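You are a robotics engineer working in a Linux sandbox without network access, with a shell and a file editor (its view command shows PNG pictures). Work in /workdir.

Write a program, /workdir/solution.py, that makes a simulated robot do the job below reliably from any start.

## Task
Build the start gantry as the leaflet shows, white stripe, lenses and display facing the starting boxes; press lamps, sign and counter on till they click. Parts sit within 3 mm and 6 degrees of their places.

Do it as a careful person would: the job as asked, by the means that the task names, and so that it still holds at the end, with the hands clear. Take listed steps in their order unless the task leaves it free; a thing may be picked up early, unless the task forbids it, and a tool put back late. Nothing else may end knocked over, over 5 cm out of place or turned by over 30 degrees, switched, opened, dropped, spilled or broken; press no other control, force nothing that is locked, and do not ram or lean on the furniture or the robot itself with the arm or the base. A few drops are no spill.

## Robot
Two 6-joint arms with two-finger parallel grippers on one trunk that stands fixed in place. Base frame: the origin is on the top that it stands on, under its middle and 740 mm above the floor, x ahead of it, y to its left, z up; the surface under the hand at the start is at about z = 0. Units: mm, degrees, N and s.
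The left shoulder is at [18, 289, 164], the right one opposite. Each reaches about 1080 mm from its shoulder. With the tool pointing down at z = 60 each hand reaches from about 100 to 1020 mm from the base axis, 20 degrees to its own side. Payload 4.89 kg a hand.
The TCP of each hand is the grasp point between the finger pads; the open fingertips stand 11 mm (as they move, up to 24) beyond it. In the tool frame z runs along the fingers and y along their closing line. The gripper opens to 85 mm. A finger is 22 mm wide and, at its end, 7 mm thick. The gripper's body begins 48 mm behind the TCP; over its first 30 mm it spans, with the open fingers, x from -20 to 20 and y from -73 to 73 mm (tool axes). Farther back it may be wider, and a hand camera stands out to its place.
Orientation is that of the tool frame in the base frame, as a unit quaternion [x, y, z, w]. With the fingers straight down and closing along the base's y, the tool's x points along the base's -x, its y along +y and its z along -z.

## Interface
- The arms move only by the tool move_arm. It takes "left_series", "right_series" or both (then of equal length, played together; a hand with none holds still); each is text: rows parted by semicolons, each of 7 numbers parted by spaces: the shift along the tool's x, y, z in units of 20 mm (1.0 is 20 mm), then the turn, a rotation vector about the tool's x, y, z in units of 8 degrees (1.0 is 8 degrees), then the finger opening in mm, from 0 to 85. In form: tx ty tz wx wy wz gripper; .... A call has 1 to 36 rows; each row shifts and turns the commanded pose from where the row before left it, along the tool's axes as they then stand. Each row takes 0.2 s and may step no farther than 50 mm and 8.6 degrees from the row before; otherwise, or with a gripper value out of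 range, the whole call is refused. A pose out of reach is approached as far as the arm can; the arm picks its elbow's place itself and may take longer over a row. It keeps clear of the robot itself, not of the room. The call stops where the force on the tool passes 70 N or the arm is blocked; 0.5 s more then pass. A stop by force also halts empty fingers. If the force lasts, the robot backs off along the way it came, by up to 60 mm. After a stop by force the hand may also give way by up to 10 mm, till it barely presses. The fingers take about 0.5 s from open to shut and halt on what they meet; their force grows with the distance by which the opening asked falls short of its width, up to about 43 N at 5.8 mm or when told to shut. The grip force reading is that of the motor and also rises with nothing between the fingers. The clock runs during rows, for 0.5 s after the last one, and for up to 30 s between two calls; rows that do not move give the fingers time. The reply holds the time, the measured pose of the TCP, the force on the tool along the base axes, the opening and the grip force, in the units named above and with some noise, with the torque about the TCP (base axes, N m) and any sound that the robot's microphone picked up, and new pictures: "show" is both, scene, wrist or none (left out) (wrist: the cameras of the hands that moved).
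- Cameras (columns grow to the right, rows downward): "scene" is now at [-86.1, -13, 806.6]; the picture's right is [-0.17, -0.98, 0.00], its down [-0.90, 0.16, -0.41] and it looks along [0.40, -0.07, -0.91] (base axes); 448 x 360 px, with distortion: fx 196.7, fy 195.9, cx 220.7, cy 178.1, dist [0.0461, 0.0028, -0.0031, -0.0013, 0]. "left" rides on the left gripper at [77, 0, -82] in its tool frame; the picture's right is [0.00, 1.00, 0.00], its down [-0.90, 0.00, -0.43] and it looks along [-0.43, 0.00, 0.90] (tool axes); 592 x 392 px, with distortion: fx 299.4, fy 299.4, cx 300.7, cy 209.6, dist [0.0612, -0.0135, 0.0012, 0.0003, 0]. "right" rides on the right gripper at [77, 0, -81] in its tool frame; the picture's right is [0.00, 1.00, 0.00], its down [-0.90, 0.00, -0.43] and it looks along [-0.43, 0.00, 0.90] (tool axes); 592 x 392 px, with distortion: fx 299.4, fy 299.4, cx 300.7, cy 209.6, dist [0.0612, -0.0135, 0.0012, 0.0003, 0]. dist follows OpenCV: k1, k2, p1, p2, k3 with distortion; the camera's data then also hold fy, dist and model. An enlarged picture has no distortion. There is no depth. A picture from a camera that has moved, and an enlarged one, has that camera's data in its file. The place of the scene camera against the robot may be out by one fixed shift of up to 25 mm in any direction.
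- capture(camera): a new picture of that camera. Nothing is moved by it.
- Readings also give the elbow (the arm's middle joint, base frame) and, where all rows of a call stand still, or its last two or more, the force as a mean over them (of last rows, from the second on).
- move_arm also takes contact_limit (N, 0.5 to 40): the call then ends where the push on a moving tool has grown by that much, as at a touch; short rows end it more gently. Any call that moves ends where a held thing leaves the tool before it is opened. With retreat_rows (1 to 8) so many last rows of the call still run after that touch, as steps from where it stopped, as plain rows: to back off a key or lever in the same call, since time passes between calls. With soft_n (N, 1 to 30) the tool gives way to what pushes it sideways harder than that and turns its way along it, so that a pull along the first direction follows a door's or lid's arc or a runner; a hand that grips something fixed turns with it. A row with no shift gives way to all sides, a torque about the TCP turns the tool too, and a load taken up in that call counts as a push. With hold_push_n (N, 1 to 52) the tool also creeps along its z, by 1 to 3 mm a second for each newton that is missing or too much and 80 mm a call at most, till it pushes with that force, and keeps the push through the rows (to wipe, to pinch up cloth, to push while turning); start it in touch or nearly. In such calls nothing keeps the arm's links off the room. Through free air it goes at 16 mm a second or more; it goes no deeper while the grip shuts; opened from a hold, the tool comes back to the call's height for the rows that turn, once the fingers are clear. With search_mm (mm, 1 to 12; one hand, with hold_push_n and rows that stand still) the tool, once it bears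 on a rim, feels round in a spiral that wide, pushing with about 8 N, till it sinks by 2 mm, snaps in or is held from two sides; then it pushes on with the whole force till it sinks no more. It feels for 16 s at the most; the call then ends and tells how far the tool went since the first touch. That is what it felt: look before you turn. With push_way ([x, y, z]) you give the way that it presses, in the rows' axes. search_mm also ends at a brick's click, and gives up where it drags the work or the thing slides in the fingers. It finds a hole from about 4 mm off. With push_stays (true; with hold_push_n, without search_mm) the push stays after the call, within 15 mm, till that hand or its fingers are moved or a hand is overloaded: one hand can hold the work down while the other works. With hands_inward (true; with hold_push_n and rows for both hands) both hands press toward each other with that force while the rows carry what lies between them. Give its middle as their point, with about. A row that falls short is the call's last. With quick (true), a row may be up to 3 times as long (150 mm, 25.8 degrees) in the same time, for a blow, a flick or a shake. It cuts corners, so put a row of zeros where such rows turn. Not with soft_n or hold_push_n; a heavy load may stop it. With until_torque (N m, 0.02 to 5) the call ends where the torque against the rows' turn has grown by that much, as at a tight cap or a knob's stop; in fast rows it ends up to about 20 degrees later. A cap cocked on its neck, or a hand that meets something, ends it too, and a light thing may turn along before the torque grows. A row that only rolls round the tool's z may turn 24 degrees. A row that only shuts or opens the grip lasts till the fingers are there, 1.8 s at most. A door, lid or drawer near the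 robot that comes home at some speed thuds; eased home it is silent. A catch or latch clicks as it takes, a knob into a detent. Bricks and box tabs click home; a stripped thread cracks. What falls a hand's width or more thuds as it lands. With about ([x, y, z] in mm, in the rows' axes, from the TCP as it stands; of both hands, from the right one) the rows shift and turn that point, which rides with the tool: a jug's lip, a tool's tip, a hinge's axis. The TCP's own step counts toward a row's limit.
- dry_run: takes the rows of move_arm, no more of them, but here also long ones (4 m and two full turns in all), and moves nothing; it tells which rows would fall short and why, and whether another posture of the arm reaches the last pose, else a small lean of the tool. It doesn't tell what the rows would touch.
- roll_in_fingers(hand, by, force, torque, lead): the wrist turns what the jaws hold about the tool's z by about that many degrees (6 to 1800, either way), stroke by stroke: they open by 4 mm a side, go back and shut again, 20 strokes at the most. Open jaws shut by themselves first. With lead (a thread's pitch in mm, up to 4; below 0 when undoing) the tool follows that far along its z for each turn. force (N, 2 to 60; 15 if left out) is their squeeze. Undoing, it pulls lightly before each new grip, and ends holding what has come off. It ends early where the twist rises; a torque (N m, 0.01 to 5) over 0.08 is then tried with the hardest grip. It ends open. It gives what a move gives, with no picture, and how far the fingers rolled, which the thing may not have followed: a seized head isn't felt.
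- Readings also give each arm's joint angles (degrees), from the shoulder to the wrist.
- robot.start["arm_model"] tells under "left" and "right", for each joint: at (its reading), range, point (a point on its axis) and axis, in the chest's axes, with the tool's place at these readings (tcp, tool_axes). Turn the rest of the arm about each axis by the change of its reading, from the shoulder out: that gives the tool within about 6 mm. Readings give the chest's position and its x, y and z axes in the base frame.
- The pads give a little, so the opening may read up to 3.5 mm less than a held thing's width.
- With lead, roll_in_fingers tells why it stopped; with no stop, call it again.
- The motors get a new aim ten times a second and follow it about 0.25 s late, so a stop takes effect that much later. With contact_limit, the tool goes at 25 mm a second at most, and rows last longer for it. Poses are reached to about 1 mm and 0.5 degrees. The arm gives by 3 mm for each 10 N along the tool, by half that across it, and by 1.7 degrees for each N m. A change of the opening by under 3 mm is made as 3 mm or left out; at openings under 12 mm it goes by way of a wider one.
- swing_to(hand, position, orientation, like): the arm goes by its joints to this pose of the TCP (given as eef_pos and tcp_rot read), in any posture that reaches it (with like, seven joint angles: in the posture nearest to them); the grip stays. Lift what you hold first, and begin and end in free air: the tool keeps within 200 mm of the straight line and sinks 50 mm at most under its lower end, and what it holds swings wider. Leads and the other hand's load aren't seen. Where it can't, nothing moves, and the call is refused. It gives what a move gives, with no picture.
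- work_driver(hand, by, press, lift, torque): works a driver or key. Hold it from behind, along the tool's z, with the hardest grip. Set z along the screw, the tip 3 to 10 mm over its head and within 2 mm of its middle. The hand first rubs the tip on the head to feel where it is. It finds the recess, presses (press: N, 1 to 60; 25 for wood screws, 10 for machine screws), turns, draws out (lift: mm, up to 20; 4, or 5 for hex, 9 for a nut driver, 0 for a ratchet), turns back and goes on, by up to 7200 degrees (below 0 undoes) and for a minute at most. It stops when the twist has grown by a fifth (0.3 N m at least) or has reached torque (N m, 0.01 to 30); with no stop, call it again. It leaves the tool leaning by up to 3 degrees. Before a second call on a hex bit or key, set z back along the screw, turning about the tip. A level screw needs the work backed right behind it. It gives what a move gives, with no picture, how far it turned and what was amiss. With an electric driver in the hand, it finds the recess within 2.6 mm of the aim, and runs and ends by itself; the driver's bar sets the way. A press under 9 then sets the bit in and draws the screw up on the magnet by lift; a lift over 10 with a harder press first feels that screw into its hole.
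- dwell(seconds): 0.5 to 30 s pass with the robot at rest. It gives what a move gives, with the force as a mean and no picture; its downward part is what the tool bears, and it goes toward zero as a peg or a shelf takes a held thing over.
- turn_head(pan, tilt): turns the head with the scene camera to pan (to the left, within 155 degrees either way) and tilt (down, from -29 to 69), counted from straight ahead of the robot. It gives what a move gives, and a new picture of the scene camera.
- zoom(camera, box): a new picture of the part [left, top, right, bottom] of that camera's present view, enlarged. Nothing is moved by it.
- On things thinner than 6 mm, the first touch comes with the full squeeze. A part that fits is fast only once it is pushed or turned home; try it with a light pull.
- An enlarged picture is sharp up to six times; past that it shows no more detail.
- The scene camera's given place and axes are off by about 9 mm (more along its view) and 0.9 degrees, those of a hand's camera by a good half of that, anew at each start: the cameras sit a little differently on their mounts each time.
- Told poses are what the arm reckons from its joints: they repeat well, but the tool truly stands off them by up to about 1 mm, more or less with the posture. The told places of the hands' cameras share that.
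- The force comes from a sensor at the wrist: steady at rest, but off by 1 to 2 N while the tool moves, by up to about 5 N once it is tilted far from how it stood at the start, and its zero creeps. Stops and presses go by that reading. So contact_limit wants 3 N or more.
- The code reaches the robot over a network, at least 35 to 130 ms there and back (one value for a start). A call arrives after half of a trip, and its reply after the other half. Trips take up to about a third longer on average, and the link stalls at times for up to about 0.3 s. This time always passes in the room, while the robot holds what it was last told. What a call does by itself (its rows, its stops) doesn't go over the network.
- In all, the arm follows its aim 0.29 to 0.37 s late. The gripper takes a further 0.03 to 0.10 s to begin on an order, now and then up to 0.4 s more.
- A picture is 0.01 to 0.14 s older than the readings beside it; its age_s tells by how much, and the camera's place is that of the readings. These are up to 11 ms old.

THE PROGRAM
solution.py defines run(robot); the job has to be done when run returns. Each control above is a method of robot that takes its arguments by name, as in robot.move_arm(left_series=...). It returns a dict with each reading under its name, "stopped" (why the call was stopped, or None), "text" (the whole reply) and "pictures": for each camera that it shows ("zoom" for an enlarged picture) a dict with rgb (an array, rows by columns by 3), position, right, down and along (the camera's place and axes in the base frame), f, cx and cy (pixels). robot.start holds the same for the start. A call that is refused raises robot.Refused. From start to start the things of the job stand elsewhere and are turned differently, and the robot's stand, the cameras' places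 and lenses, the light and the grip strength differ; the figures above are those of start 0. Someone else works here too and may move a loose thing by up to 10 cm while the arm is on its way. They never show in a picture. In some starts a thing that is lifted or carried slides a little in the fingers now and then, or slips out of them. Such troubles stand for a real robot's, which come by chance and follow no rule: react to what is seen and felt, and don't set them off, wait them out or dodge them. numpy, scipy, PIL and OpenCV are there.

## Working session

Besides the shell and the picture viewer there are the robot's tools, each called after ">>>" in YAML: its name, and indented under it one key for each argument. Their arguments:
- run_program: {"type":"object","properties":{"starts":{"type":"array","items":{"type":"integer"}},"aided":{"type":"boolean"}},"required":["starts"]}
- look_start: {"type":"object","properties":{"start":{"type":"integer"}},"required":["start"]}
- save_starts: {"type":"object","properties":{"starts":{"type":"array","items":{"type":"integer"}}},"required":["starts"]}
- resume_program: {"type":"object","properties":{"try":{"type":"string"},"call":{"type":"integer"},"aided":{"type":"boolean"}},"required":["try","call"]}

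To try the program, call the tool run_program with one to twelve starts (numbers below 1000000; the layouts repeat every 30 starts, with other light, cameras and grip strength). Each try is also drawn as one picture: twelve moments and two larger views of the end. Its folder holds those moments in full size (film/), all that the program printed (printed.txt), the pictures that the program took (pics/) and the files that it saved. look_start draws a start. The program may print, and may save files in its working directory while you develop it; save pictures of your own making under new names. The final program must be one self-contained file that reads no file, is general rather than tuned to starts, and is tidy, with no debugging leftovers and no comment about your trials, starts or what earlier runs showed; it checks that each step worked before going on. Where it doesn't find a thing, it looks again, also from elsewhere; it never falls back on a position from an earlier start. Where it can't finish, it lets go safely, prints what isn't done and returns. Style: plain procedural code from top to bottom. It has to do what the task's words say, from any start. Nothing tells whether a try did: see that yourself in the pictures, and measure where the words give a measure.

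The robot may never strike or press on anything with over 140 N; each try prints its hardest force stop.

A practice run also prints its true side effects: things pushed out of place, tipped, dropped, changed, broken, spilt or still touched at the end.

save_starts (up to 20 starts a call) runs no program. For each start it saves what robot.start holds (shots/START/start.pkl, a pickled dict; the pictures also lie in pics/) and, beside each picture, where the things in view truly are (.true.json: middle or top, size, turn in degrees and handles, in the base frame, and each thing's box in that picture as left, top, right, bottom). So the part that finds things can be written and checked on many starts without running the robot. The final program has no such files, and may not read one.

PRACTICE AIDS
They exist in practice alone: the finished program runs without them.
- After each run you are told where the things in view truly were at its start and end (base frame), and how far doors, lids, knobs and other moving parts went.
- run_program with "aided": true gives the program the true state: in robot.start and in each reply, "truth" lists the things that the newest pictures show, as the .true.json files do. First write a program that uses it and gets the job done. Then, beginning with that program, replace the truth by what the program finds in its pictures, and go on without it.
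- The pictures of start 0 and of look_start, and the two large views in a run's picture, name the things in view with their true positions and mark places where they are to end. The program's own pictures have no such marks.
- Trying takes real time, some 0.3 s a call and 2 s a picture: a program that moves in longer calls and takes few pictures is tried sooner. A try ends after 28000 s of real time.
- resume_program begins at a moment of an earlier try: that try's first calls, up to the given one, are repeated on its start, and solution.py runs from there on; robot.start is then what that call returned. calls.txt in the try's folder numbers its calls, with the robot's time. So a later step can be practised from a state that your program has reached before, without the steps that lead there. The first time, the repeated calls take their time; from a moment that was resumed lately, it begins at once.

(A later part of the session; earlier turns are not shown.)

```bash
cd /workdir; ls src dev runs; wc -l src/*.py; cat dev/build.sh; cat src/10_geom.py src/11_dbg.py src/20_kit.py
```

```text
dev:
build.sh
cal0.py
feas.py
lib.py
meas.py
mont.py
odd.sh
plan_test.py
show.py
t_all.py
t_front.py
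t_meas.py
t_probe.py
t_survey.py
x0.py

runs:
002_start1
003_start1
004_start0
005_start0
006_start0
007_start0
008_start0
009_start0
009_start1
009_start2
009_start4
010_start0
010_start2
011_start1
011_start10
011_start12
011_start14
011_start16
011_start18
011_start19
011_start3
011_start4
011_start5
011_start6
011_start9
012_start19
013_start0
014_start0
014_start14
014_start4
015_start4

src:
10_geom.py
11_dbg.py
20_kit.py
30_edges.py
40_arm.py
50_move.py
60_see.py
65_find.py
70_plan.py
80_work.py
  132 src/10_geom.py
    9 src/11_dbg.py
  112 src/20_kit.py
  108 src/30_edges.py
   95 src/40_arm.py
  201 src/50_move.py
  186 src/60_see.py
  347 src/65_find.py
  207 src/70_plan.py
  250 src/80_work.py
 1647 total
#!/bin/sh
cd /workdir; cat src/[1-8]*.py ${1:-src/90_run.py} > solution.py; python3 -m py_compile solution.py
import functools
import itertools

import cv2
import numpy as np
from scipy.optimize import least_squares
from scipy.spatial.transform import Rotation


# ---------------------------------------------------------------- frames

def turn(axis, degrees):
    """Rotation matrix about "x", "y" or "z"."""
    c, s = np.cos(np.radians(degrees)), np.sin(np.radians(degrees))
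    return np.array({"x": [[1, 0, 0], [0, c, -s], [0, s, c]], "y": [[c, 0, s], [0, 1, 0], [-s, 0, c]],
                     "z": [[c, -s, 0], [s, c, 0], [0, 0, 1]]}[axis], float)


def frame(place=(0, 0, 0), axes=np.eye(3)):
    T = np.eye(4)
    T[:3, :3], T[:3, 3] = axes, place
    return T


def nudge(six):
    """Frame from a shift (mm) and a rotation vector (degrees)."""
    return frame(six[:3], cv2.Rodrigues(np.radians(np.array(six[3:], float)))[0])


def inverse(T):
    return frame(-T[:3, :3].T @ T[:3, 3], T[:3, :3].T)


def carry(T, points):
    return np.asarray(points, float) @ T[:3, :3].T + T[:3, 3]


def shifted(T, shift):
    return frame(T[:3, 3] + shift, T[:3, :3])


def rotation_vector(R):
    return np.degrees(Rotation.from_matrix(R).as_rotvec())


def unit(v):
    return v / (np.linalg.norm(v, axis=-1, keepdims=True) + 1e-12)


def wrap(degrees):
    return (degrees + 180) % 360 - 180


# ---------------------------------------------------------------- shapes

def oblong(width, depth, x=0.0, y=0.0):
    return np.array([[-1, -1], [1, -1], [1, 1], [-1, 1]]) * [width / 2, depth / 2] + [x, y]


def disc(width, x=0.0, y=0.0):
    a = np.linspace(0, 2 * np.pi, 20, endpoint=False)
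    return np.c_[np.cos(a), np.sin(a)] * width / 2 * 1.006 + [x, y]


def solid(outline, low, high, colour, top=None, rounding=0.0, place=np.eye(4), rims=(True, True)):
    """Convex piece between an outline at height low and the same, or top, at height high.

    An edge lists its ends, the normals of its two faces, its rounding, whether it shows only as an outline,
    and how much it counts in telling one pose from another.
    """
    n = len(outline)
    corners = carry(place, np.vstack([np.c_[outline, np.full(n, low)],
                                      np.c_[outline if top is None else top, np.full(n, high)]]))
    faces = [[i, (i + 1) % n, (i + 1) % n + n, i + n] for i in range(n)]
    faces += [list(range(n - 1, -1, -1)), list(range(n, 2 * n))]
    normals = unit(np.array([np.cross(corners[f[1]] - corners[f[0]], corners[f[2]] - corners[f[1]]) for f in faces]))
    edges = []
    for i in range(n):
        j = (i + 1) % n
        edges.append([*corners[i], *corners[i + n], *normals[i], *normals[i - 1], rounding, n > 8 or rounding > 1.7, 1])
        if rims[0]:
            edges.append([*corners[i], *corners[j], *normals[i], *normals[n], rounding, False, 1])
        if rims[1]:
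            edges.append([*corners[i + n], *corners[j + n], *normals[i], *normals[n + 1], rounding, False, 1])
    offsets = np.array([normal @ corners[f[0]] for normal, f in zip(normals, faces)])
    return {"corners": corners, "faces": faces, "normals": normals, "offsets": offsets, "edges": edges,
            "colour": colour}


def patch(outline, height, colour, place=np.eye(4)):
    """Flat mark on a face: a print, or the mouth of a socket."""
    corners = carry(place, np.c_[outline, np.full(len(outline), height)])
    normal = place[:3, 2]
    edges = [[*a, *b, *normal, *normal, 0, False, 3] for a, b in zip(corners, np.roll(corners, -1, 0))]
    return {"corners": corners, "normal": normal, "edges": edges, "colour": colour}


def skin_points(solids, spacing):
    """Points along the edges and over the side faces of solids."""
    points = []
    for s in solids:
        for face in s["faces"]:
            if len(face) == 4:
                a, b, c, d = s["corners"][face]
                u, v = (np.linspace(0, 1, int(np.linalg.norm(e) / spacing) + 2) for e in (b - a, d - a))
                u, v = u[:, None, None], v[None, :, None]
                points.append(((1 - v) * (a + u * (b - a)) + v * (d + u * (c - d))).reshape(-1, 3))
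    return np.unique(np.vstack(points).round(2), axis=0)


def shape(solids, patches=()):
    corners = np.vstack([s["corners"] for s in solids])
    return {"solids": solids, "patches": list(patches), "corners": corners,
            "low": corners.min(0), "high": corners.max(0),
            "edges": np.array([e for s in solids + list(patches) for e in s["edges"]], float)}


def peg(outline, low, high, chamfer):
    """Upright peg with a chamfered head."""
    middle = outline.mean(0)
    if len(outline) > 4:
        head = middle + (outline - middle) * (1 - chamfer / np.linalg.norm(outline[0] - middle))
    else:
        head = outline - chamfer * np.sign(outline - middle)
    return [solid(outline, low, high - chamfer, "pale"),
            solid(outline, high - chamfer, high, "pale", top=head, rims=(False, True))]


TOP = frame()
FRONT = frame(axes=turn("x", 90))
BACK = frame(axes=turn("z", 180) @ turn("x", 90))
UNDER = frame(axes=turn("x", 180))


def DBG(*a):
    with open("log.txt", "a") as f:
        print(*a, file=f)


def pic(job):
    return f"#{len(job.get('meta', []))}"


# ---------------------------------------------------------------- the kit
# A part's frame: x to the right, z up, origin in the middle of its underside; its front faces -y.

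MAT, PLATE_TOP = 2.0, 14.0


def plate_shape():
    solids = [solid(oblong(300, 120), -12, 0, "dark", rounding=2)]
    patches = [patch(oblong(7.16, 7.12, (i - 11.5) * 7.16, 27.8 + (j - 1) * 7.12), 0, "pale")
               for i in range(24) for j in range(3) if (i + j) % 2 == 0]
    for s in (-1, 1):
        solids += peg(oblong(14, 14, s * 128, 28), 0, 22, 2.5) + peg(disc(9, s * 128, -36), 0, 20, 2)
        solids += peg(disc(6, s * 98, 32), 0, 8, 1.5) + peg(disc(6, s * 98, -32), 0, 8, 1.5)
        patches += [patch(oblong(2, 29, s * x, -20.6), 0, "pale") for x in (17.7, 65.1)]
        patches += [patch(oblong(47.4, 2, s * 41.4, -6), 0, "pale")]
    return shape(solids, patches)


def barrier_shape():
    solids = []
    for k, (a, b) in enumerate(itertools.pairwise([-50, -24, -8, 8, 24, 50])):
        foot, ridge = oblong(20, b - a, 0, (a + b) / 2), oblong(12, b - a, 0, (a + b) / 2)
        colour = "pale" if k % 2 else "red"
        solids += [solid(foot, 0, 9, colour), solid(foot, 9, 14.5, colour, top=ridge, rims=(False, False)),
                   solid(ridge, 14.5, 30, colour, rims=(False, True))]
    return shape(solids)


def tyre_shape():
    solids = [solid(disc(25.6), 0.8, 9.2, "dark", rims=(True, False)), solid(disc(25.6), 10.8, 19.2, "pale"),
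              solid(disc(25.6), 20.8, 29.2, "dark"), solid(disc(25.6), 29.2, 30, "dark", top=disc(22), rims=(False, False)),
              solid(disc(22), 0, 0.8, "dark", top=disc(25.6), rims=(False, False))]
    return shape(solids, [patch(disc(9.6), 29, "dark"), patch(disc(9.6), -1, "dark", UNDER)])


def tower_shape():
    solids = [solid(oblong(24, 24), 0, 26, "pale", rounding=0.8), solid(oblong(24, 24), 115, 120, "pale", rounding=0.8),
              solid(oblong(23, 23), 26, 115, "pale", rounding=1.8, rims=(False, False))]
    return shape(solids + peg(oblong(12, 12), 120, 136, 2.5))


def beam_shape():
    solids = [solid(oblong(280, 24), 0, 20, "blue")] + peg(oblong(30, 8, 85), 20, 27, 1.5)
    for x in (-102, -68, -34, 0, 34):
        solids += peg(oblong(8, 8, x), 20, 27, 1.5)
    patches = [patch(oblong(12.5, 12.5, x), h, "any", side) for x in (-128, 128) for h, side in ((20, TOP), (0, UNDER))]
    return shape(solids, patches + [patch(oblong(225, 14, 0, 10), 12, "pale", FRONT)])


def lamp_shape(colour):
    solids = [solid(oblong(24, 18), 0, 27, colour, rounding=1),
              solid(disc(20.3, 0, 15), 9, 13, "any", place=FRONT, rims=(False, True))]
    return shape(solids, [patch(oblong(9, 9), 0, "any", UNDER), patch(disc(18, 0, 15), 13, "any", FRONT)])


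def sign_shape():
    solids = [solid(oblong(54, 16), 0, 13, "pale", rounding=1),
              solid(oblong(54, 4), 13, 45, "pale", rounding=0.5, rims=(False, True))]
    patches = [patch(oblong(7.43, 7.24, (i - 3) * 7.43, 29.4 + (j - 1.5) * 7.24), 2, "dark", side)
               for i in range(7) for j in range(4) if (i + j) % 2 == 0 for side in (FRONT, BACK)]
    return shape(solids, patches + [patch(oblong(9, 9, x), 0, "any", UNDER) for x in (-17, 17)])


def counter_shape():
    patches = [patch(oblong(30.5, 9), 0, "any", UNDER), patch(oblong(48, 22, 0, 18.3), 9, "any", FRONT),
               patch(oblong(44, 17.8, 0, 18.3), 9, "any", FRONT)]
    return shape([solid(oblong(54, 18), 0, 32, "purple", rounding=1)], patches)


def kind(name, model, colours, turns, rests, usual, bulk, grips, last_grips, peg_height):
    """All that is known of a sort of part.

    colours: those that tell it from the table. turns: how often it looks the same in a turn about z.
    rests: the other ways than upright in which it can lie, as (axis, turn, moves that it takes to stand it up);
    counting upright, the first so many are usual. bulk: boxes (width, depth, y, low, high) round it.
    grips: (closing axis, width, middle); the first last_grips of them serve to put it in its place.
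    """
    bulk = [solid(oblong(w, d, 0, y), low, high, "any") for w, d, y, low, high in bulk]
    return {**model, "name": name, "colours": colours, "turns": turns, "usual": usual, "peg": peg_height,
            "rests": [np.eye(3)] + [turn(*rest[:2]) for rest in rests], "ranks": [0] + [rest[2] for rest in rests],
            "bulk": bulk, "skin": skin_points(bulk, 9), "grips": grips, "last_grips": last_grips,
            "pressed": peg_height == 7, "middle": (model["low"] + model["high"]) / 2, "radius": np.linalg.norm(model["high"] - model["low"]) / 2}


BOX_RESTS = [("x", 90, 1), ("x", -90, 1), ("y", 90, 1), ("y", -90, 1), ("x", 180, 2)]
PLATE = plate_shape()
BARRIER = kind("barrier", barrier_shape(), ["red"], 2, [("y", 101, 2), ("x", 90, 1), ("x", 180, 2)], 1,
               [(20, 100, 0, 0, 14.5), (12, 100, 0, 14.5, 30)],
               [("x", 12, (0, y, 23.5)) for y in (0, -16, 16, -34, 34)] + [("z", 30, (0, y, 15)) for y in (0, -25, 25)], 5, 8)
TYRE = kind("tyre stack", tyre_shape(), ["dark"], 12, [("x", 90, 1)], 1, [(26, 26, 0, 0, 30)],
            [("y", 26, (0, 0, 19))], 1, 20)
TOWER = kind("tower", tower_shape(), ["pale"], 4, [("x", 90, 1)], 1, [(24, 24, 0, 0, 120), (12, 12, 0, 120, 136)],
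             [("y", 24, (0, 0, z)) for z in (108, 70, 20)], 1, 22)
BEAM = kind("beam", beam_shape(), ["blue"], 1, [("x", 90, 2), ("x", -90, 2), ("x", 180, 2), ("y", 90, 1), ("y", -90, 1)], 1,
            [(280, 24, 0, 0, 20), (210, 8, 0, 20, 27)],
            [("y", 24, (x, 0, 12)) for x in (0, -20, 20, -45, 45, -75, 75)] + [("z", 20, (x, 0, 10)) for x in (17, -51)], 5, 16)
LAMPS = [kind(colour + " lamp", lamp_shape(colour), [colour], 1, BOX_RESTS, 2, [(24, 22, -2, 0, 27)],
              [("y", 22, (0, -2, 16)), ("x", 24, (0, 0, 13.5)), ("z", 27, (0, 0, 13.5))], 1, 7)
         for colour in ("red", "yellow", "green")]
SIGN = kind("sign", sign_shape(), ["pale", "dark"], 2, [("x", 100.6, 1), ("y", 90, 1)], 2,
            [(54, 16, 0, 0, 13), (54, 4, 0, 13, 45)], [("y", 16, (0, 0, 12)), ("x", 54, (0, 0, 10))], 1, 7)
COUNTER = kind("lap counter", counter_shape(), ["purple"], 1, BOX_RESTS, 2, [(54, 18, 0, 0, 32)],
               [("y", 18, (0, 0, 19)), ("x", 54, (0, 0, 14)), ("z", 32, (0, 0, 16))], 1, 7)

# The leaflet's steps: what goes where in the plate's frame. What goes on the beam is pressed on.
STEPS = [(BARRIER, (-98, 0, 0)), (BARRIER, (98, 0, 0)), (TYRE, (-128, -36, 0)), (TYRE, (128, -36, 0)),
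         (TOWER, (-128, 28, 0)), (TOWER, (128, 28, 0)), (BEAM, (0, 28, 120)),
         (LAMPS[0], (-34, 28, 140)), (LAMPS[1], (0, 28, 140)), (LAMPS[2], (34, 28, 140)),
         (SIGN, (-85, 28, 140)), (COUNTER, (85, 28, 140))]
PRESSED = [*LAMPS, SIGN, COUNTER]
```

```bash
cd /workdir; cat src/40_arm.py src/50_move.py
```

```text
# ---------------------------------------------------------------- the robot's own shape

DOWN = np.diag([-1.0, 1.0, -1.0])
SIDE = {"right": 1, "left": -1}
OTHER = {"right": "left", "left": "right"}
LENS = frame([77, 0, -82], np.array([[0, 1, 0], [-0.902, 0, -0.431], [-0.431, 0, 0.902]]).T)
MAST = [solid(disc(102)[::2], 0, 45, "pale"), solid(oblong(180, 54, -21), 45, 103, "dark"),
        solid(oblong(36, 36), 103, 850, "dark", top=oblong(60, 60, -140))]
MAST_SHAPE = shape(MAST[:2])


def fingertip(opening):
    """How far the fingertips stand beyond the TCP at this opening."""
    return np.sqrt(57.2 ** 2 - (opening / 2 - 5.3) ** 2) - 32.7


@functools.cache
def fingers(opening):
    """Shape of the two fingers with their links, in the tool frame."""
    tip, half, solids = fingertip(opening), opening / 2, []
    wide = max(half + 31, 67)
    for s in (-1, 1):
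        solids += [solid(oblong(22, 7, 0, s * (half + 3.5)), tip - 38, tip, "dark"),
                   solid(oblong(17, 6, 0, s * (half + 10)), tip - 38, tip - 6, "dark"),
                   solid(oblong(38, wide - 8, 0, s * (wide + 8) / 2), tip - 96, tip - 38, "dark",
                         top=oblong(32, 30, 0, s * (half + 15)))]
    return shape(solids)


@functools.cache
def hand_skin(opening):
    """Points spread over the whole hand and its camera, in the tool frame."""
    body = [solid(oblong(40, 84), -105, -48, "dark"), solid(disc(78)[::2], -200, -104, "dark"),
            solid(oblong(26, 36, -41), -122, -83, "dark"), solid(oblong(66, 28, 68), -122, -86, "dark")]
    return skin_points(body + fingers(opening)["solids"], 16)


def arm_pose(hand, tools):
    """Joint angles, leeway (degrees) and links (capsules) of an arm with its elbow up, for tool frames."""
    s, z, up = SIDE[hand], tools[:, :3, 2], np.array([0, 0, 1.0])
    foot = np.array([60, -420 * s, 0.0]) + 0 * z
    wrist = tools[:, :3, 3] - 242 * z
    out = wrist - foot
    radius = np.sqrt(np.maximum(out[:, 0] ** 2 + out[:, 1] ** 2 - 134 ** 2, 1))
    heading = np.arctan2(out[:, 1], out[:, 0]) - np.arctan2(s * 134, radius)
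    ahead = np.c_[np.cos(heading), np.sin(heading), 0 * heading]
    left = np.c_[-np.sin(heading), np.cos(heading), 0 * heading]
    link = unit(np.cross(z, left))
    x, h = radius - 100 * (link * ahead).sum(1), wrist[:, 2] - 100 * link[:, 2] - 164
    bend = np.arccos(np.clip((x * x + h * h - 425 ** 2 - 392 ** 2) / (2 * 425 * 392), -1, 1))
    lean = np.arctan2(x, h) - np.arctan2(392 * np.sin(bend), 425 + 392 * np.cos(bend))
    roll = np.arctan2((tools[:, :3, 1] * link).sum(1), (tools[:, :3, 1] * np.cross(link, z)).sum(1))
    joints = np.degrees(np.c_[heading, lean, bend, lean + bend + np.arctan2(link[:, 2], (link * ahead).sum(1)),
                              np.arccos(np.clip((z * left).sum(1), -1, 1)), roll])
    leeway = np.minimum(joints - [-150, -75, 14, -55, 18, -171], [150, 105, 157.5, 260, 162, 171] - joints).min(1)
    leeway = np.minimum(leeway, (radius - 90) / 3)
    side, shoulder = s * left, foot + 164 * up
    elbow = shoulder + 425 * (np.sin(lean)[:, None] * ahead + np.cos(lean)[:, None] * up)
    second = wrist - 100 * link
    first = second - 127 * side
    links = [(foot + 10 * up, foot + 40 * up, 76), (foot + 64 * up, foot + 180 * up, 60),
             (shoulder + 38 * side, shoulder + 150 * side, 60), (shoulder + 138 * side, elbow + 138 * side, 52),
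             (elbow + 27 * side, elbow + 147 * side, 57), (elbow + 7 * side, first, 40),
             (first - 20 * side, second - 7 * side, 42), (second - 10 * link, wrist + 10 * link, 42),
             (wrist - 20 * z, wrist + 70 * z, 42)]
    return joints, leeway, links


def tool_at(hand, joints):
    """Tool frame for the joint angles that arm_pose gives."""
    heading, lean, bend, pitch, swing, roll = joints
    s, plane = SIDE[hand], turn("z", heading)
    link = plane @ turn("y", lean + bend - pitch)
    wrist = plane @ (turn("y", lean) @ [0, 0, 425] + turn("y", lean + bend) @ [0, 0, 392] + [0, s * 134, 164])
    axes = link @ turn("x", 90 - swing) @ DOWN @ turn("z", roll)
    return frame(wrist + [60, -420 * s, 0] + 100 * link[:, 0] + 242 * axes[:, 2], axes)


def capsule_gap(points, a, b, radius):
    """Distances of points (poses, points, 3) from a capsule, which may differ from pose to pose."""
    a, b = np.reshape(a, (-1, 1, 3)), np.reshape(b, (-1, 1, 3))
    share = np.clip(((points - a) * (b - a)).sum(2) / ((b - a) ** 2).sum(2), 0, 1)
    return np.linalg.norm(points - a - share[..., None] * (b - a), axis=2) - radius


def link_balls(links):
    """Centres and radii of balls that fill these links."""
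    centres, radii = [], []
    for a, b, radius in links:
        count = int(np.linalg.norm(a[0] - b[0]) / 35) + 2
        centres.append(a[:, None] + np.linspace(0, 1, count)[:, None] * (b - a)[:, None])
        radii += [radius] * count
    return np.concatenate(centres, 1), np.array(radii)


# ---------------------------------------------------------------- free space and moves

CELL, UNSEEN = 6.0, 150.0
GRID = np.arange(-200, 1000, CELL), np.arange(-1100, 1100, CELL)


def placed(solids, T):
    """Solids moved to T, as far as a check for room needs them."""
    out = []
    for s in solids:
        normals = s["normals"] @ T[:3, :3].T
        out.append({"corners": carry(T, s["corners"]), "normals": normals, "offsets": s["offsets"] + normals @ T[:3, 3]})
    return out


def standing(job, without=None):
    """The parts whose place on the table or in the gantry is known."""
    return [part for part in job["parts"] if part["pose"] is not None and not part["hand"] and part is not without]


def loose(job):
    return [part for part in standing(job) if not part["seated"]]


def obstacles(job, without=None):
    """Convex solids round the mast and all that is known of the kit."""
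    solids = MAST + ([] if job["plate"] is None else placed(PLATE["solids"], job["plate"]))
    return solids + [s for part in standing(job, without) for s in placed(part["kind"]["bulk"], part["pose"])]


def cells(points):
    """Indices into the grid over the table."""
    return tuple(np.clip(np.round((points[..., k] - steps[0]) / CELL).astype(int), 0, len(steps) - 1)
                 for k, steps in enumerate(GRID))


def gaps(points, s):
    return (points @ s["normals"].T - s["offsets"]).max(-1)


def room_left(job, hand, tools, opening, solids, load=None):
    """Least room (mm) that the arm has to spare over these tool frames; below 0 it would come too near."""
    tools = np.array(tools).reshape(-1, 4, 4)
    _, leeway, links = arm_pose(hand, tools)
    if leeway.min() < 0:
        return leeway.min()
    skin = hand_skin(round(opening))
    pad = np.clip(2 - 0.07 * (skin[:, 2] + 10), 2, 8)
    if load is not None:
        skin, pad = np.vstack([skin, load]), np.r_[pad, np.zeros(len(load))]
    points = skin @ tools[:, :3, :3].transpose(0, 2, 1) + tools[:, None, :3, 3]
    centres, radii = link_balls(links[5:])
    room = min((points[..., 2] - job["near"][cells(points)] - pad).min() + 1.1,
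               (centres[..., 2] - radii - job["round"][cells(centres)]).min())
    if room >= 0:
        room = min([room] + [capsule_gap(points, *link).min() - margin
                             for link, margin in zip(links[:4] + links[5:6], (6, 15, 20, 20, 15))])
    if room < 0:
        return room
    centres, radii = link_balls(links[2:])
    points, pad = np.concatenate([points, centres], 1), np.r_[pad, radii + 8]
    other = OTHER[hand]
    for a, b, radius in arm_pose(other, job["aim"][other][None])[2] + [hand_capsule(job["aim"][other])]:
        if capsule_gap(np.concatenate([centres, tools[:, None, :3, 3]], 1), a, b, radius).min() < 200:
            room = min(room, (capsule_gap(points, a, b, radius) - pad).min() - 28)
    points, pad = points.reshape(-1, 3), np.tile(pad, len(tools))
    low, high = (points - pad[:, None]).min(0) - 30, (points + pad[:, None]).max(0) + 30
    for s in solids:
        least, most = s["corners"].min(0), s["corners"].max(0)
        if room >= 0 and (least < high).all() and (most > low).all():
            near = np.flatnonzero(points[:, 2] - pad < most[2] + 30)
            room = min(room, (gaps(points[near], s) - pad[near]).min(initial=30))
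    return min(room, 30)


def hand_capsule(tool):
    return carry(tool, [15, 0, -120]), carry(tool, [0, 0, -45]), 85


def line(start, end, step):
    """Frames from start (left out) to end, at most step mm and 7 degrees apart."""
    spin = rotation_vector(start[:3, :3].T @ end[:3, :3])
    count = int(max(np.linalg.norm(end[:3, 3] - start[:3, 3]) / step, np.linalg.norm(spin) / 7)) + 1
    return [frame(start[:3, 3] + k / count * (end[:3, 3] - start[:3, 3]),
                  start[:3, :3] @ nudge([0, 0, 0, *spin * k / count])[:3, :3]) for k in range(1, count + 1)]


def sweep(hand, start, end):
    """Frames from start to end with all joints turning evenly, which keeps the wrist within its range."""
    a, b = arm_pose(hand, np.array([start, end]))[0]
    count = int(np.abs(b - a).max() / 7) + 1
    while True:
        frames = [start] + [tool_at(hand, a + (b - a) * k / count) for k in range(1, count)] + [end]
        if count > 150 or all(len(line(p, q, 42)) == 1 for p, q in itertools.pairwise(frames)):
            return frames[1:]
        count += 1 + count // 8


def route(job, hand, start, end, opening, solids, load=None):
    """Frames of a clear way up from start, across, and down to end; None if there is none."""
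    def raised(T, height):
        return shifted(T, [0, 0, max(0, height - T[2, 3])])

    def outward(T, height):
        out = unit(T[:2, 3] - [60, -420 * SIDE[hand]])
        return raised(shifted(T, [*out * 120, 0]), height)

    lowest = min(start[2, 3], end[2, 3])
    for rise, fall in ((raised, raised), (raised, outward), (outward, raised), (outward, outward)):
        for height in [lowest] + [h for h in (100, 140, 190, 240, 300, 370) if h > lowest]:
            a, b = rise(start, height), fall(end, height)
            across = sweep(hand, a, b)
            spare = min(8, room_left(job, hand, [a, b], opening, solids, load) - 1)
            if spare < 0 or room_left(job, hand, across, opening, solids, load) < spare:
                continue
            up, down = line(start, a, 30), line(b, end, 30)
            if room_left(job, hand, up[1:] + [a, b] + down, opening, solids, load) >= 0:
                return up + [a] + across + [b] + down
    return None


def tool_frame(reading, hand):
    return frame(reading[hand + "_eef_pos"], Rotation.from_quat(reading[hand + "_tcp_rot"]).as_matrix())


def rows_text(start, frames, opening):
    rows = []
    for a, b in itertools.pairwise([start] + list(frames)):
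        step = inverse(a) @ b
        rows.append(" ".join(f"{v:.4f}" for v in [*step[:3, 3] / 20, *rotation_vector(step[:3, :3]) / 8, opening]))
    return "; ".join(rows)


def follow(job, hand, frames, opening=None, **options):
    """Play frames as rows. True if the tool arrived at the last one."""
    if opening is not None:
        job["opening"][hand] = opening
    for first in range(0, len(frames), 36):
        piece = frames[first:first + 36]
        rows = rows_text(job["aim"][hand], piece, job["opening"][hand])
        job["reading"] = job["robot"].move_arm(**{hand + "_series": rows}, **options)
        job["heard"] += job["reading"]["text"]
        tool = tool_frame(job["reading"], hand)
        miss = inverse(piece[-1]) @ tool
        off, askew = np.linalg.norm(miss[:3, 3]), rotation_vector(miss[:3, :3])
        if job["reading"]["stopped"] or off > 1.5 or np.linalg.norm(askew) > 1:
            job["aim"][hand] = tool
            if job["reading"]["stopped"] or off > 5 or np.linalg.norm(askew) > 3:
                if "contact_limit" not in options and "hold_push_n" not in options: DBG("STOP", hand, round(off, 1), tool[:3, 3].round(), job["reading"]["stopped"], job["reading"]["text"].split("\n")[-1][:200])
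                return False
        else:
            job["aim"][hand] = piece[-1] @ nudge(0.3 * np.r_[miss[:3, 3], askew])
    return True


def glide(job, hand, end, step=20, opening=None, **options):
    """Straight move."""
    return follow(job, hand, line(job["aim"][hand], end, step), opening, **options)


def set_fingers(job, hand, opening):
    follow(job, hand, [job["aim"][hand]], opening)
    return job["reading"][hand + "_grip_width"]


def held_by(job, hand):
    return next((part for part in job["parts"] if part["hand"] == hand), None)


def travel(job, hand, end, opening=None):
    """Go to a tool frame by a clear way, with what the hand holds. True if it got there."""
    part = held_by(job, hand)
    load = None if part is None else carry(part["in_hand"], part["kind"]["skin"])
    width = part["grip"]["width"] if part else job["opening"][hand] if opening is None else opening
    frames = route(job, hand, job["aim"][hand], end, width, obstacles(job), load)
    return frames is not None and follow(job, hand, frames + [end], None if part else width)


def downward(place, yaw=0.0, tilt=0.0):
    """Tool frame with the fingers down, its camera looking toward yaw, leaning that way by tilt."""
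    return frame(place, turn("z", yaw) @ turn("y", -tilt) @ DOWN)


def facing(target, distance, yaw, slope):
    """Tool frame whose camera looks at target toward yaw, slope degrees off the vertical."""
    tool = downward([0, 0, 0], yaw, slope - 25.5)
    return shifted(tool, np.array(target) - carry(tool @ LENS, [0, 0, distance]))


def rest_frames(hand):
    s = SIDE[hand]
    return [downward(place, -s * yaw) for place, yaw in (([330, -s * 720, 360], 50), ([420, -s * 520, 380], 20))]


def park(job, hand):
    """Move an arm aside, out of the other one's way."""
    frames = rest_frames(hand)
    return (any(np.linalg.norm(job["aim"][hand][:3, 3] - T[:3, 3]) < 10 for T in frames)
            or any(travel(job, hand, T) for T in frames))
```

```bash
cd /workdir; cat src/30_edges.py src/60_see.py
```

```text
# ---------------------------------------------------------------- pictures and edge fitting

def project(view, points):
    """Pixels and depths of base-frame points."""
    q = (points - view["pose"][:3, 3]) @ view["pose"][:3, :3]
    depth = np.maximum(q[..., 2], 1e-3)
    return q[..., :2] / depth[..., None] * view["f"] + view["centre"], q[..., 2]


def sample(image, pixels, border=cv2.BORDER_REPLICATE):
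    pixels = np.clip(pixels, -1e4, 1e4).astype(np.float32)
    return cv2.remap(image, pixels[..., 0], pixels[..., 1], cv2.INTER_LINEAR, borderMode=border)


def fill(image, pixels, value):
    outline = cv2.convexHull(np.round(np.clip(pixels, -9000, 9000) * 16).astype(np.int32))
    cv2.fillConvexPoly(image, outline, value, shift=4)


def inside(view, pixels, margin=0):
    rows, columns = view["rgb"].shape[:2]
    return ((pixels >= margin) & (pixels <= np.array([columns, rows]) - 1 - margin)).all(-1)


def hidden(points, eye, solids, skin):
    """Which points have one of the convex solids between them and the eye."""
    out = np.zeros(len(points), bool)
    for s in solids:
        a = points @ s["normals"].T - s["offsets"] + skin
        b = s["normals"] @ eye - s["offsets"] + skin
        t = a / np.where(np.abs(a - b) < 1e-9, 1e-9, a - b)
        enter = np.where((a > 0) & (b <= 0), t, 0).max(1)
        leave = np.where((a <= 0) & (b > 0), t, 1).min(1)
        out |= (enter < leave) & ~((a > 0) & (b > 0)).any(1)
    return out


def edge_places(edges, share, eye):
    """Points along edges as the eye sees them, with the edges' rounding."""
    points = edges[:, 0:3] + share[:, None] * (edges[:, 3:6] - edges[:, 0:3])
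    n1, n2, radius = edges[:, 6:9], edges[:, 9:12], edges[:, 12:13]
    ray = unit(eye - points)
    c1, c2 = (n1 * ray).sum(1), (n2 * ray).sum(1)
    outline = c1 * c2 < 0
    across = unit(n1 * np.abs(c2)[:, None] + n2 * np.abs(c1)[:, None])
    axis = (n1 + n2) / (1 + (n1 * n2).sum(1, keepdims=True))
    points = points + radius * (np.where(outline[:, None], across, unit(n1 + n2)) - axis)
    crease = (np.minimum(c1, c2) > 0.12) & (edges[:, 13] == 0)
    return points, outline | crease


def match_edges(view, model, T, reach, others=()):
    """Find the picture's edges within reach (mm) of the visible edges of a model that stands at T.

    others lists (model, frame) of what may stand in front. Gives None where too little is in view.
    """
    eye = carry(inverse(T), view["pose"][:3, 3])
    edges = model["edges"]
    scale = view["f"] / np.linalg.norm(eye - (model["low"] + model["high"]) / 2)
    ends = project(view, carry(T, edges[:, :6].reshape(-1, 2, 3)))[0]
    count = np.clip(np.round(np.linalg.norm(ends[:, 0] - ends[:, 1], axis=1) / 5), 1, 150).astype(int)
    which = np.repeat(np.arange(len(edges)), count)
    share = (np.arange(len(which)) - np.repeat(np.cumsum(count) - count, count) + 0.5) / count[which]
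    points, shown = edge_places(edges[which], share, eye)
    pixels, depth = project(view, carry(T, points))
    keep = np.flatnonzero(shown & (depth > 20) & inside(view, pixels, 4))
    keep = keep[~view["blind"][pixels[keep, 1].astype(int), pixels[keep, 0].astype(int)]]
    keep = keep[~hidden(points[keep], eye, model["solids"], 0.6)]
    for other, place in list(others) + view["hand"]:
        to_other = inverse(place) @ T
        keep = keep[~hidden(carry(to_other, points[keep]), carry(to_other, eye), other["solids"], -0.7)]
    if len(keep) < 12:
        return None
    which, points, pixels = which[keep], points[keep], pixels[keep]
    ahead = points + 0.2 * unit(edges[which, 3:6] - edges[which, 0:3])
    along = unit(project(view, carry(T, ahead))[0] - pixels)
    normal = along[:, ::-1] * [1, -1]
    span = max(2.5, reach * scale)
    steps = np.arange(-np.ceil(span) - 1, np.ceil(span) + 1.1, 1.0)
    line = pixels[:, None] + steps[None, :, None] * normal[:, None]
    gx, gy = sample(view["gx"], line), sample(view["gy"], line)
    cross = np.linalg.norm(gx * normal[:, None, :1] + gy * normal[:, None, 1:], axis=2)
    slant = np.linalg.norm(gx * along[:, None, :1] + gy * along[:, None, 1:], axis=2)
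    middle = cross[:, 1:-1]
    peak = (middle >= cross[:, :-2]) & (middle > cross[:, 2:]) & (middle > 1.5 * slant[:, 1:-1])
    worth = peak * (middle > view["grain"]) * np.sqrt(middle) * np.exp(-(steps[1:-1] / span) ** 2)
    best = worth.argmax(1)
    rows = np.arange(len(best))
    a, b, c = cross[rows, best], cross[rows, best + 1], cross[rows, best + 2]
    offset = steps[best + 1] + np.clip(0.5 * (a - c) / np.minimum(a - 2 * b + c, -1e-6), -0.5, 0.5)
    weight = (worth[rows, best] > 0) * np.sqrt(np.clip(b / (6 * view["grain"]), 0, 1))
    return {"view": view, "points": points, "counts": edges[which, 14], "normal": normal, "weight": weight,
            "found": pixels + offset[:, None] * normal, "scale": scale}


def edge_misses(match, T, view=None):
    """Distances (mm) of the model's edges at T from the edges that were found."""
    pixels = project(view or match["view"], carry(T, match["points"]))[0]
    return ((pixels - match["found"]) * match["normal"]).sum(1) / match["scale"]


def add_gradients(view):
    smooth = cv2.GaussianBlur(np.sqrt(view["rgb"].astype(np.float32) + 10) * 22, (0, 0), 1.0)
    view["gx"] = cv2.Sobel(smooth, cv2.CV_32F, 1, 0, scale=1 / 8)
    view["gy"] = cv2.Sobel(smooth, cv2.CV_32F, 0, 1, scale=1 / 8)
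    view["grain"] = max(1.2, 3.0 * float(np.percentile(np.linalg.norm(view["gx"][::3, ::3], axis=2), 40)))


# ---------------------------------------------------------------- taking pictures, calibration

def look(job, hand, points=None, margin=0.0):
    """Picture of a hand's camera: the whole view, or enlarged round these points. None if they are out of view."""
    tool = tool_frame(job["reading"], hand)
    if points is None:
        shot = job["robot"].capture(camera=hand)["pictures"][hand]
        matrix = np.array([[shot["f"], 0, shot["cx"] - 0.5], [0, shot.get("fy", shot["f"]), shot["cy"] - 0.5], [0, 0, 1]])
        even = np.array([[shot["f"], 0, shot["cx"] - 0.5], [0, shot["f"], shot["cy"] - 0.5], [0, 0, 1]])
        maps = cv2.initUndistortRectifyMap(matrix, np.array(shot.get("dist", np.zeros(5))), None, even,
                                           shot["rgb"].shape[1::-1], cv2.CV_32FC1)
        rgb = cv2.remap(shot["rgb"], *maps, cv2.INTER_LINEAR, borderMode=cv2.BORDER_REPLICATE)
    else:
        whole = job["robot"].start["pictures"][hand]
        size = np.array(whole["rgb"].shape[1::-1])
        wide = {"pose": tool @ job["mount"][hand] @ job["error"][hand], "f": whole["f"],
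                "centre": np.array([whole["cx"], whole["cy"]])}
        pixels, depth = project(wide, np.array(points, float))
        pixels = np.clip(pixels, 0, size)
        if depth.min() < 10 or np.ptp(pixels, axis=0).min() < 2:
            return None
        share = np.clip(((np.ptp(pixels, axis=0) + 2 * margin * whole["f"] / depth.mean()) / size).max(), 1 / 6, 0.98)
        corner = np.clip((pixels.min(0) + pixels.max(0) - share * size) / 2, 0, size * (1 - share))
        box = [int(v) for v in (*corner, *(corner + share * size))]
        shot = job["robot"].zoom(camera=hand, box=box)["pictures"]["zoom"]
        rgb = shot["rgb"]
    axes = Rotation.from_matrix(np.array([shot["right"], shot["down"], shot["along"]]).T).as_matrix()
    told = frame(shot["position"], axes)
    view = {"rgb": rgb, "f": shot["f"], "centre": np.array([shot["cx"], shot["cy"]]) - 0.5, "told": told,
            "pose": told @ job["error"][hand], "tool": told @ inverse(job["mount"][hand]), "camera": hand,
            "read": tool, "gains": job["gains"][hand]}
    view["hand"] = [(fingers(round(job["reading"][hand + "_grip_width"])), view["tool"])]
    view["blind"] = behind_arms(job, view)
    add_gradients(view)
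    return view


def behind_arms(job, view):
    """Mask of the pixels in which an arm stands in the way."""
    mask = np.zeros(view["rgb"].shape[:2], np.uint8)
    for hand in SIDE:
        tool = job["aim"][hand]
        links = arm_pose(hand, tool[None])[2][2:7]
        if hand != view["camera"]:
            a, b, radius = hand_capsule(tool)
            links += [(a[None], b[None], radius)]
        centres, radii = link_balls(links)
        for centre, radius in zip(centres[0], radii):
            toward = unit(centre - view["pose"][:3, 3])
            across = unit(np.cross(toward, [0.1, 0.2, 1]))
            pixels, depth = project(view, centre + disc(2.1 * radius) @ [across, np.cross(toward, across)])
            if depth.min() > 20:
                fill(mask, pixels, 1)
    return mask > 0


def on_plane(view, image, T, xs, ys):
    """An image of a view laid onto the xy plane of T; rows go with xs, columns with ys."""
    to_camera = inverse(view["pose"]) @ T
    lens = np.array([[view["f"], 0, view["centre"][0]], [0, view["f"], view["centre"][1]], [0, 0, 1]])
    grid = np.array([[0, xs[1] - xs[0], xs[0]], [ys[1] - ys[0], 0, ys[0]], [0, 0, 1]])
    return cv2.warpPerspective(image, lens @ to_camera[:3, [0, 1, 3]] @ grid, (len(ys), len(xs)),
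                               flags=cv2.INTER_LINEAR | cv2.WARP_INVERSE_MAP)


def fit(views, model, T, spread, reaches, others=(), pivot=None):
    """Refine the frame of a model by its edges in views.

    spread is how far the frame may be off, in mm and degrees along the axes of pivot (by default the base's,
    about the model's middle). Gives the frame, the share of edges found, and the last matches.
    """
    if pivot is None:
        pivot = frame(carry(T, (model["low"] + model["high"]) / 2))
    rest, spread, x, matches = inverse(pivot) @ T, np.array(spread, float), np.zeros(6), []

    def misses(x):
        moved = pivot @ nudge(x) @ rest
        return np.concatenate([edge_misses(m, moved) for m in matches])

    for reach in reaches:
        moved = pivot @ nudge(x) @ rest
        matches = [m for m in (match_edges(v, model, moved, reach, others) for v in views) if m]
        if not matches:
            return T, 0.0, []
        weight = np.concatenate([m["weight"] * min(1, m["scale"] / 4) for m in matches])
        miss = misses(x)
        slope = np.array([misses(x + 0.01 * e) - miss for e in np.eye(6)]).T / 0.01
        step = np.zeros(6)
        for _ in range(6):
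            w = weight ** 2 / (1 + ((miss + slope @ step) / (0.35 * reach)) ** 2) ** 2
            step = -np.linalg.solve((slope.T * w) @ slope + np.diag(spread ** -2), (slope.T * w) @ miss + x / spread ** 2)
        x = x + step
    moved = pivot @ nudge(x) @ rest
    for m in matches:
        m["hit"] = (m["weight"] > 0) & (np.abs(edge_misses(m, moved)) < max(0.5, 1.2 / m["scale"]))
    return moved, float(np.concatenate([m["hit"] for m in matches]).mean()), matches


@functools.cache
def plate_print():
    """The middle of the plate from above, 1.5 mm to a pixel, with its mean taken off."""
    image = np.full((4 * 127, 4 * 61), 60, np.uint8)
    for outline, shade in [(oblong(172, 21.4, 0, 27.8), 25)] + [(p["corners"][:, :2], 220) for p in PLATE["patches"]]:
        cv2.fillConvexPoly(image, np.round((outline / 1.5 + [63, 30]) * 4 + 1.5).astype(np.int32)[:, ::-1], shade)
    image = cv2.GaussianBlur(cv2.resize(image, (61, 127), interpolation=cv2.INTER_AREA).astype(np.float32), (0, 0), 1.0)
    return (image - image.mean()) / np.linalg.norm(image - image.mean())


def spot_plate(view, near=None):
    """How well the print of the start plate matches in a view, and the plate's rough frame."""
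    grey = cv2.GaussianBlur(cv2.cvtColor(view["rgb"], cv2.COLOR_RGB2GRAY).astype(np.float32), (0, 0), 0.7)
    eye, pattern, best = view["pose"][:3, 3], plate_print(), (-1, None)
    if near is None:
        steps, tries = np.arange(-450, 450, 1.5), [frame([*eye[:2], PLATE_TOP], turn("z", a)) for a in range(0, 360, 3)]
    else:
        steps, tries = np.arange(-150, 150, 1.5), [near @ frame([0, 0, z], turn("z", a))
                                                   for a in (-2, 0, 2) for z in (-12, -6, 0, 6, 12)]
    for T in tries:
        flat = on_plane(view, grey, T, steps, steps)
        mean, square = (cv2.blur(a, (61, 127))[63:-63, 30:-30] for a in (flat, flat * flat))
        likeness = cv2.matchTemplate(flat, pattern, cv2.TM_CCORR) / np.sqrt(pattern.size * (square - mean ** 2 + 100))
        i, j = np.unravel_index(likeness.argmax(), likeness.shape)
        if likeness[i, j] > best[0]:
            best = (likeness[i, j], T @ frame([steps[i + 63], steps[j + 30], 0]))
    return best


def find_plate(job):
    """Look for the start plate from high up, from several places if need be."""
    park(job, "left")
    for x, y, yaw in ((330, -230, 0), (380, 50, 20), (400, -480, -10), (300, -230, 60)):
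        if not travel(job, "right", facing([x, y, 0], 480, yaw, 0)):
            continue
        likeness, rough = spot_plate(look(job, "right"))
        view = look(job, "right", carry(rough, PLATE["corners"]), 15) if likeness > 0.3 else None
        if view:
            T, found, _ = fit([view], PLATE, spot_plate(view, rough)[1], [9, 9, 9, 1, 1, 3], (3, 2, 1.2, 1))
            if found > 0.5:
                job["plate"] = frame([*T[:2, 3], PLATE_TOP], turn("z", np.degrees(np.arctan2(T[1, 0], T[0, 0]))))
                return
    raise RuntimeError("the start plate was not found")


def calibrate(job, hand):
    """Find how a hand's camera sits on its mount, and its colour cast, from several views of the plate."""
    s, matches, first = SIDE[hand], [], not job["calibrated"]
    wanted = [(470, 20, 5), (290, 110, 10), (300, 60, 35), (280, 0, -15), (290, -70, 10), (330, -30, -25), (380, 130, -20)]
    for distance, yaw, slope in wanted:
        if len(matches) == (6 if first else 3):
            break
        if not any(travel(job, hand, facing(job["plate"][:3, 3], distance + more, s * yaw, slope)) for more in (0, 50, 100)):
            continue
        view = look(job, hand, carry(job["plate"], np.c_[oblong(270, 100), np.zeros(4)]), 10)
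        _, found, match = fit([view], PLATE, spot_plate(view, job["plate"])[1], [9, 9, 9, 1, 1, 3], (3, 2, 1.2, 0.8),
                              [(part["kind"], part["pose"]) for part in standing(job)])
        if found > 0.5:
            matches += match
    if len(matches) < (4 if first else 2):
        raise RuntimeError(f"the {hand} camera could not be calibrated")

    def misses(x):
        plate = frame(job["plate"][:3, 3] + x[6:9], turn("z", x[9]) @ job["plate"][:3, :3])
        out = [edge_misses(m, plate, {**m["view"], "pose": m["view"]["told"] @ nudge(x[:6])})
               * m["hit"] * np.sqrt(30 / m["hit"].sum()) for m in matches]
        return np.concatenate(out + [x / ([8] * 3 + [1] * 3 + ([30, 30, 0.3, 10] if first else [0.01] * 4))])

    x = least_squares(misses, np.zeros(10)).x
    job["error"][hand] = nudge(x[:6])
    job["plate"] = frame(job["plate"][:3, 3] + x[6:9], turn("z", x[9]) @ job["plate"][:3, :3])
    mounts = [inverse(job["mount"][hand]) @ inverse(m["view"]["read"]) @ m["view"]["told"] for m in matches]
    job["mount"][hand] = job["mount"][hand] @ nudge(np.median([[*T[:3, 3], *rotation_vector(T[:3, :3])] for T in mounts], 0))
    squares = carry(job["plate"], [p["corners"].mean(0) for p in PLATE["patches"][:36]])
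    whites = [sample(m["view"]["rgb"], project({**m["view"], "pose": m["view"]["told"] @ nudge(x[:6])}, squares)[0][None])[0]
              for m in matches]
    white = np.median(np.vstack(whites), 0)
    job["gains"][hand] = white.mean() / white
    job["calibrated"].append(hand)


def use_hand(job, hand):
    """Make way for a hand, and calibrate its camera before its first use."""
    park(job, OTHER[hand])
    if hand not in job["calibrated"]:
        calibrate(job, hand)
```

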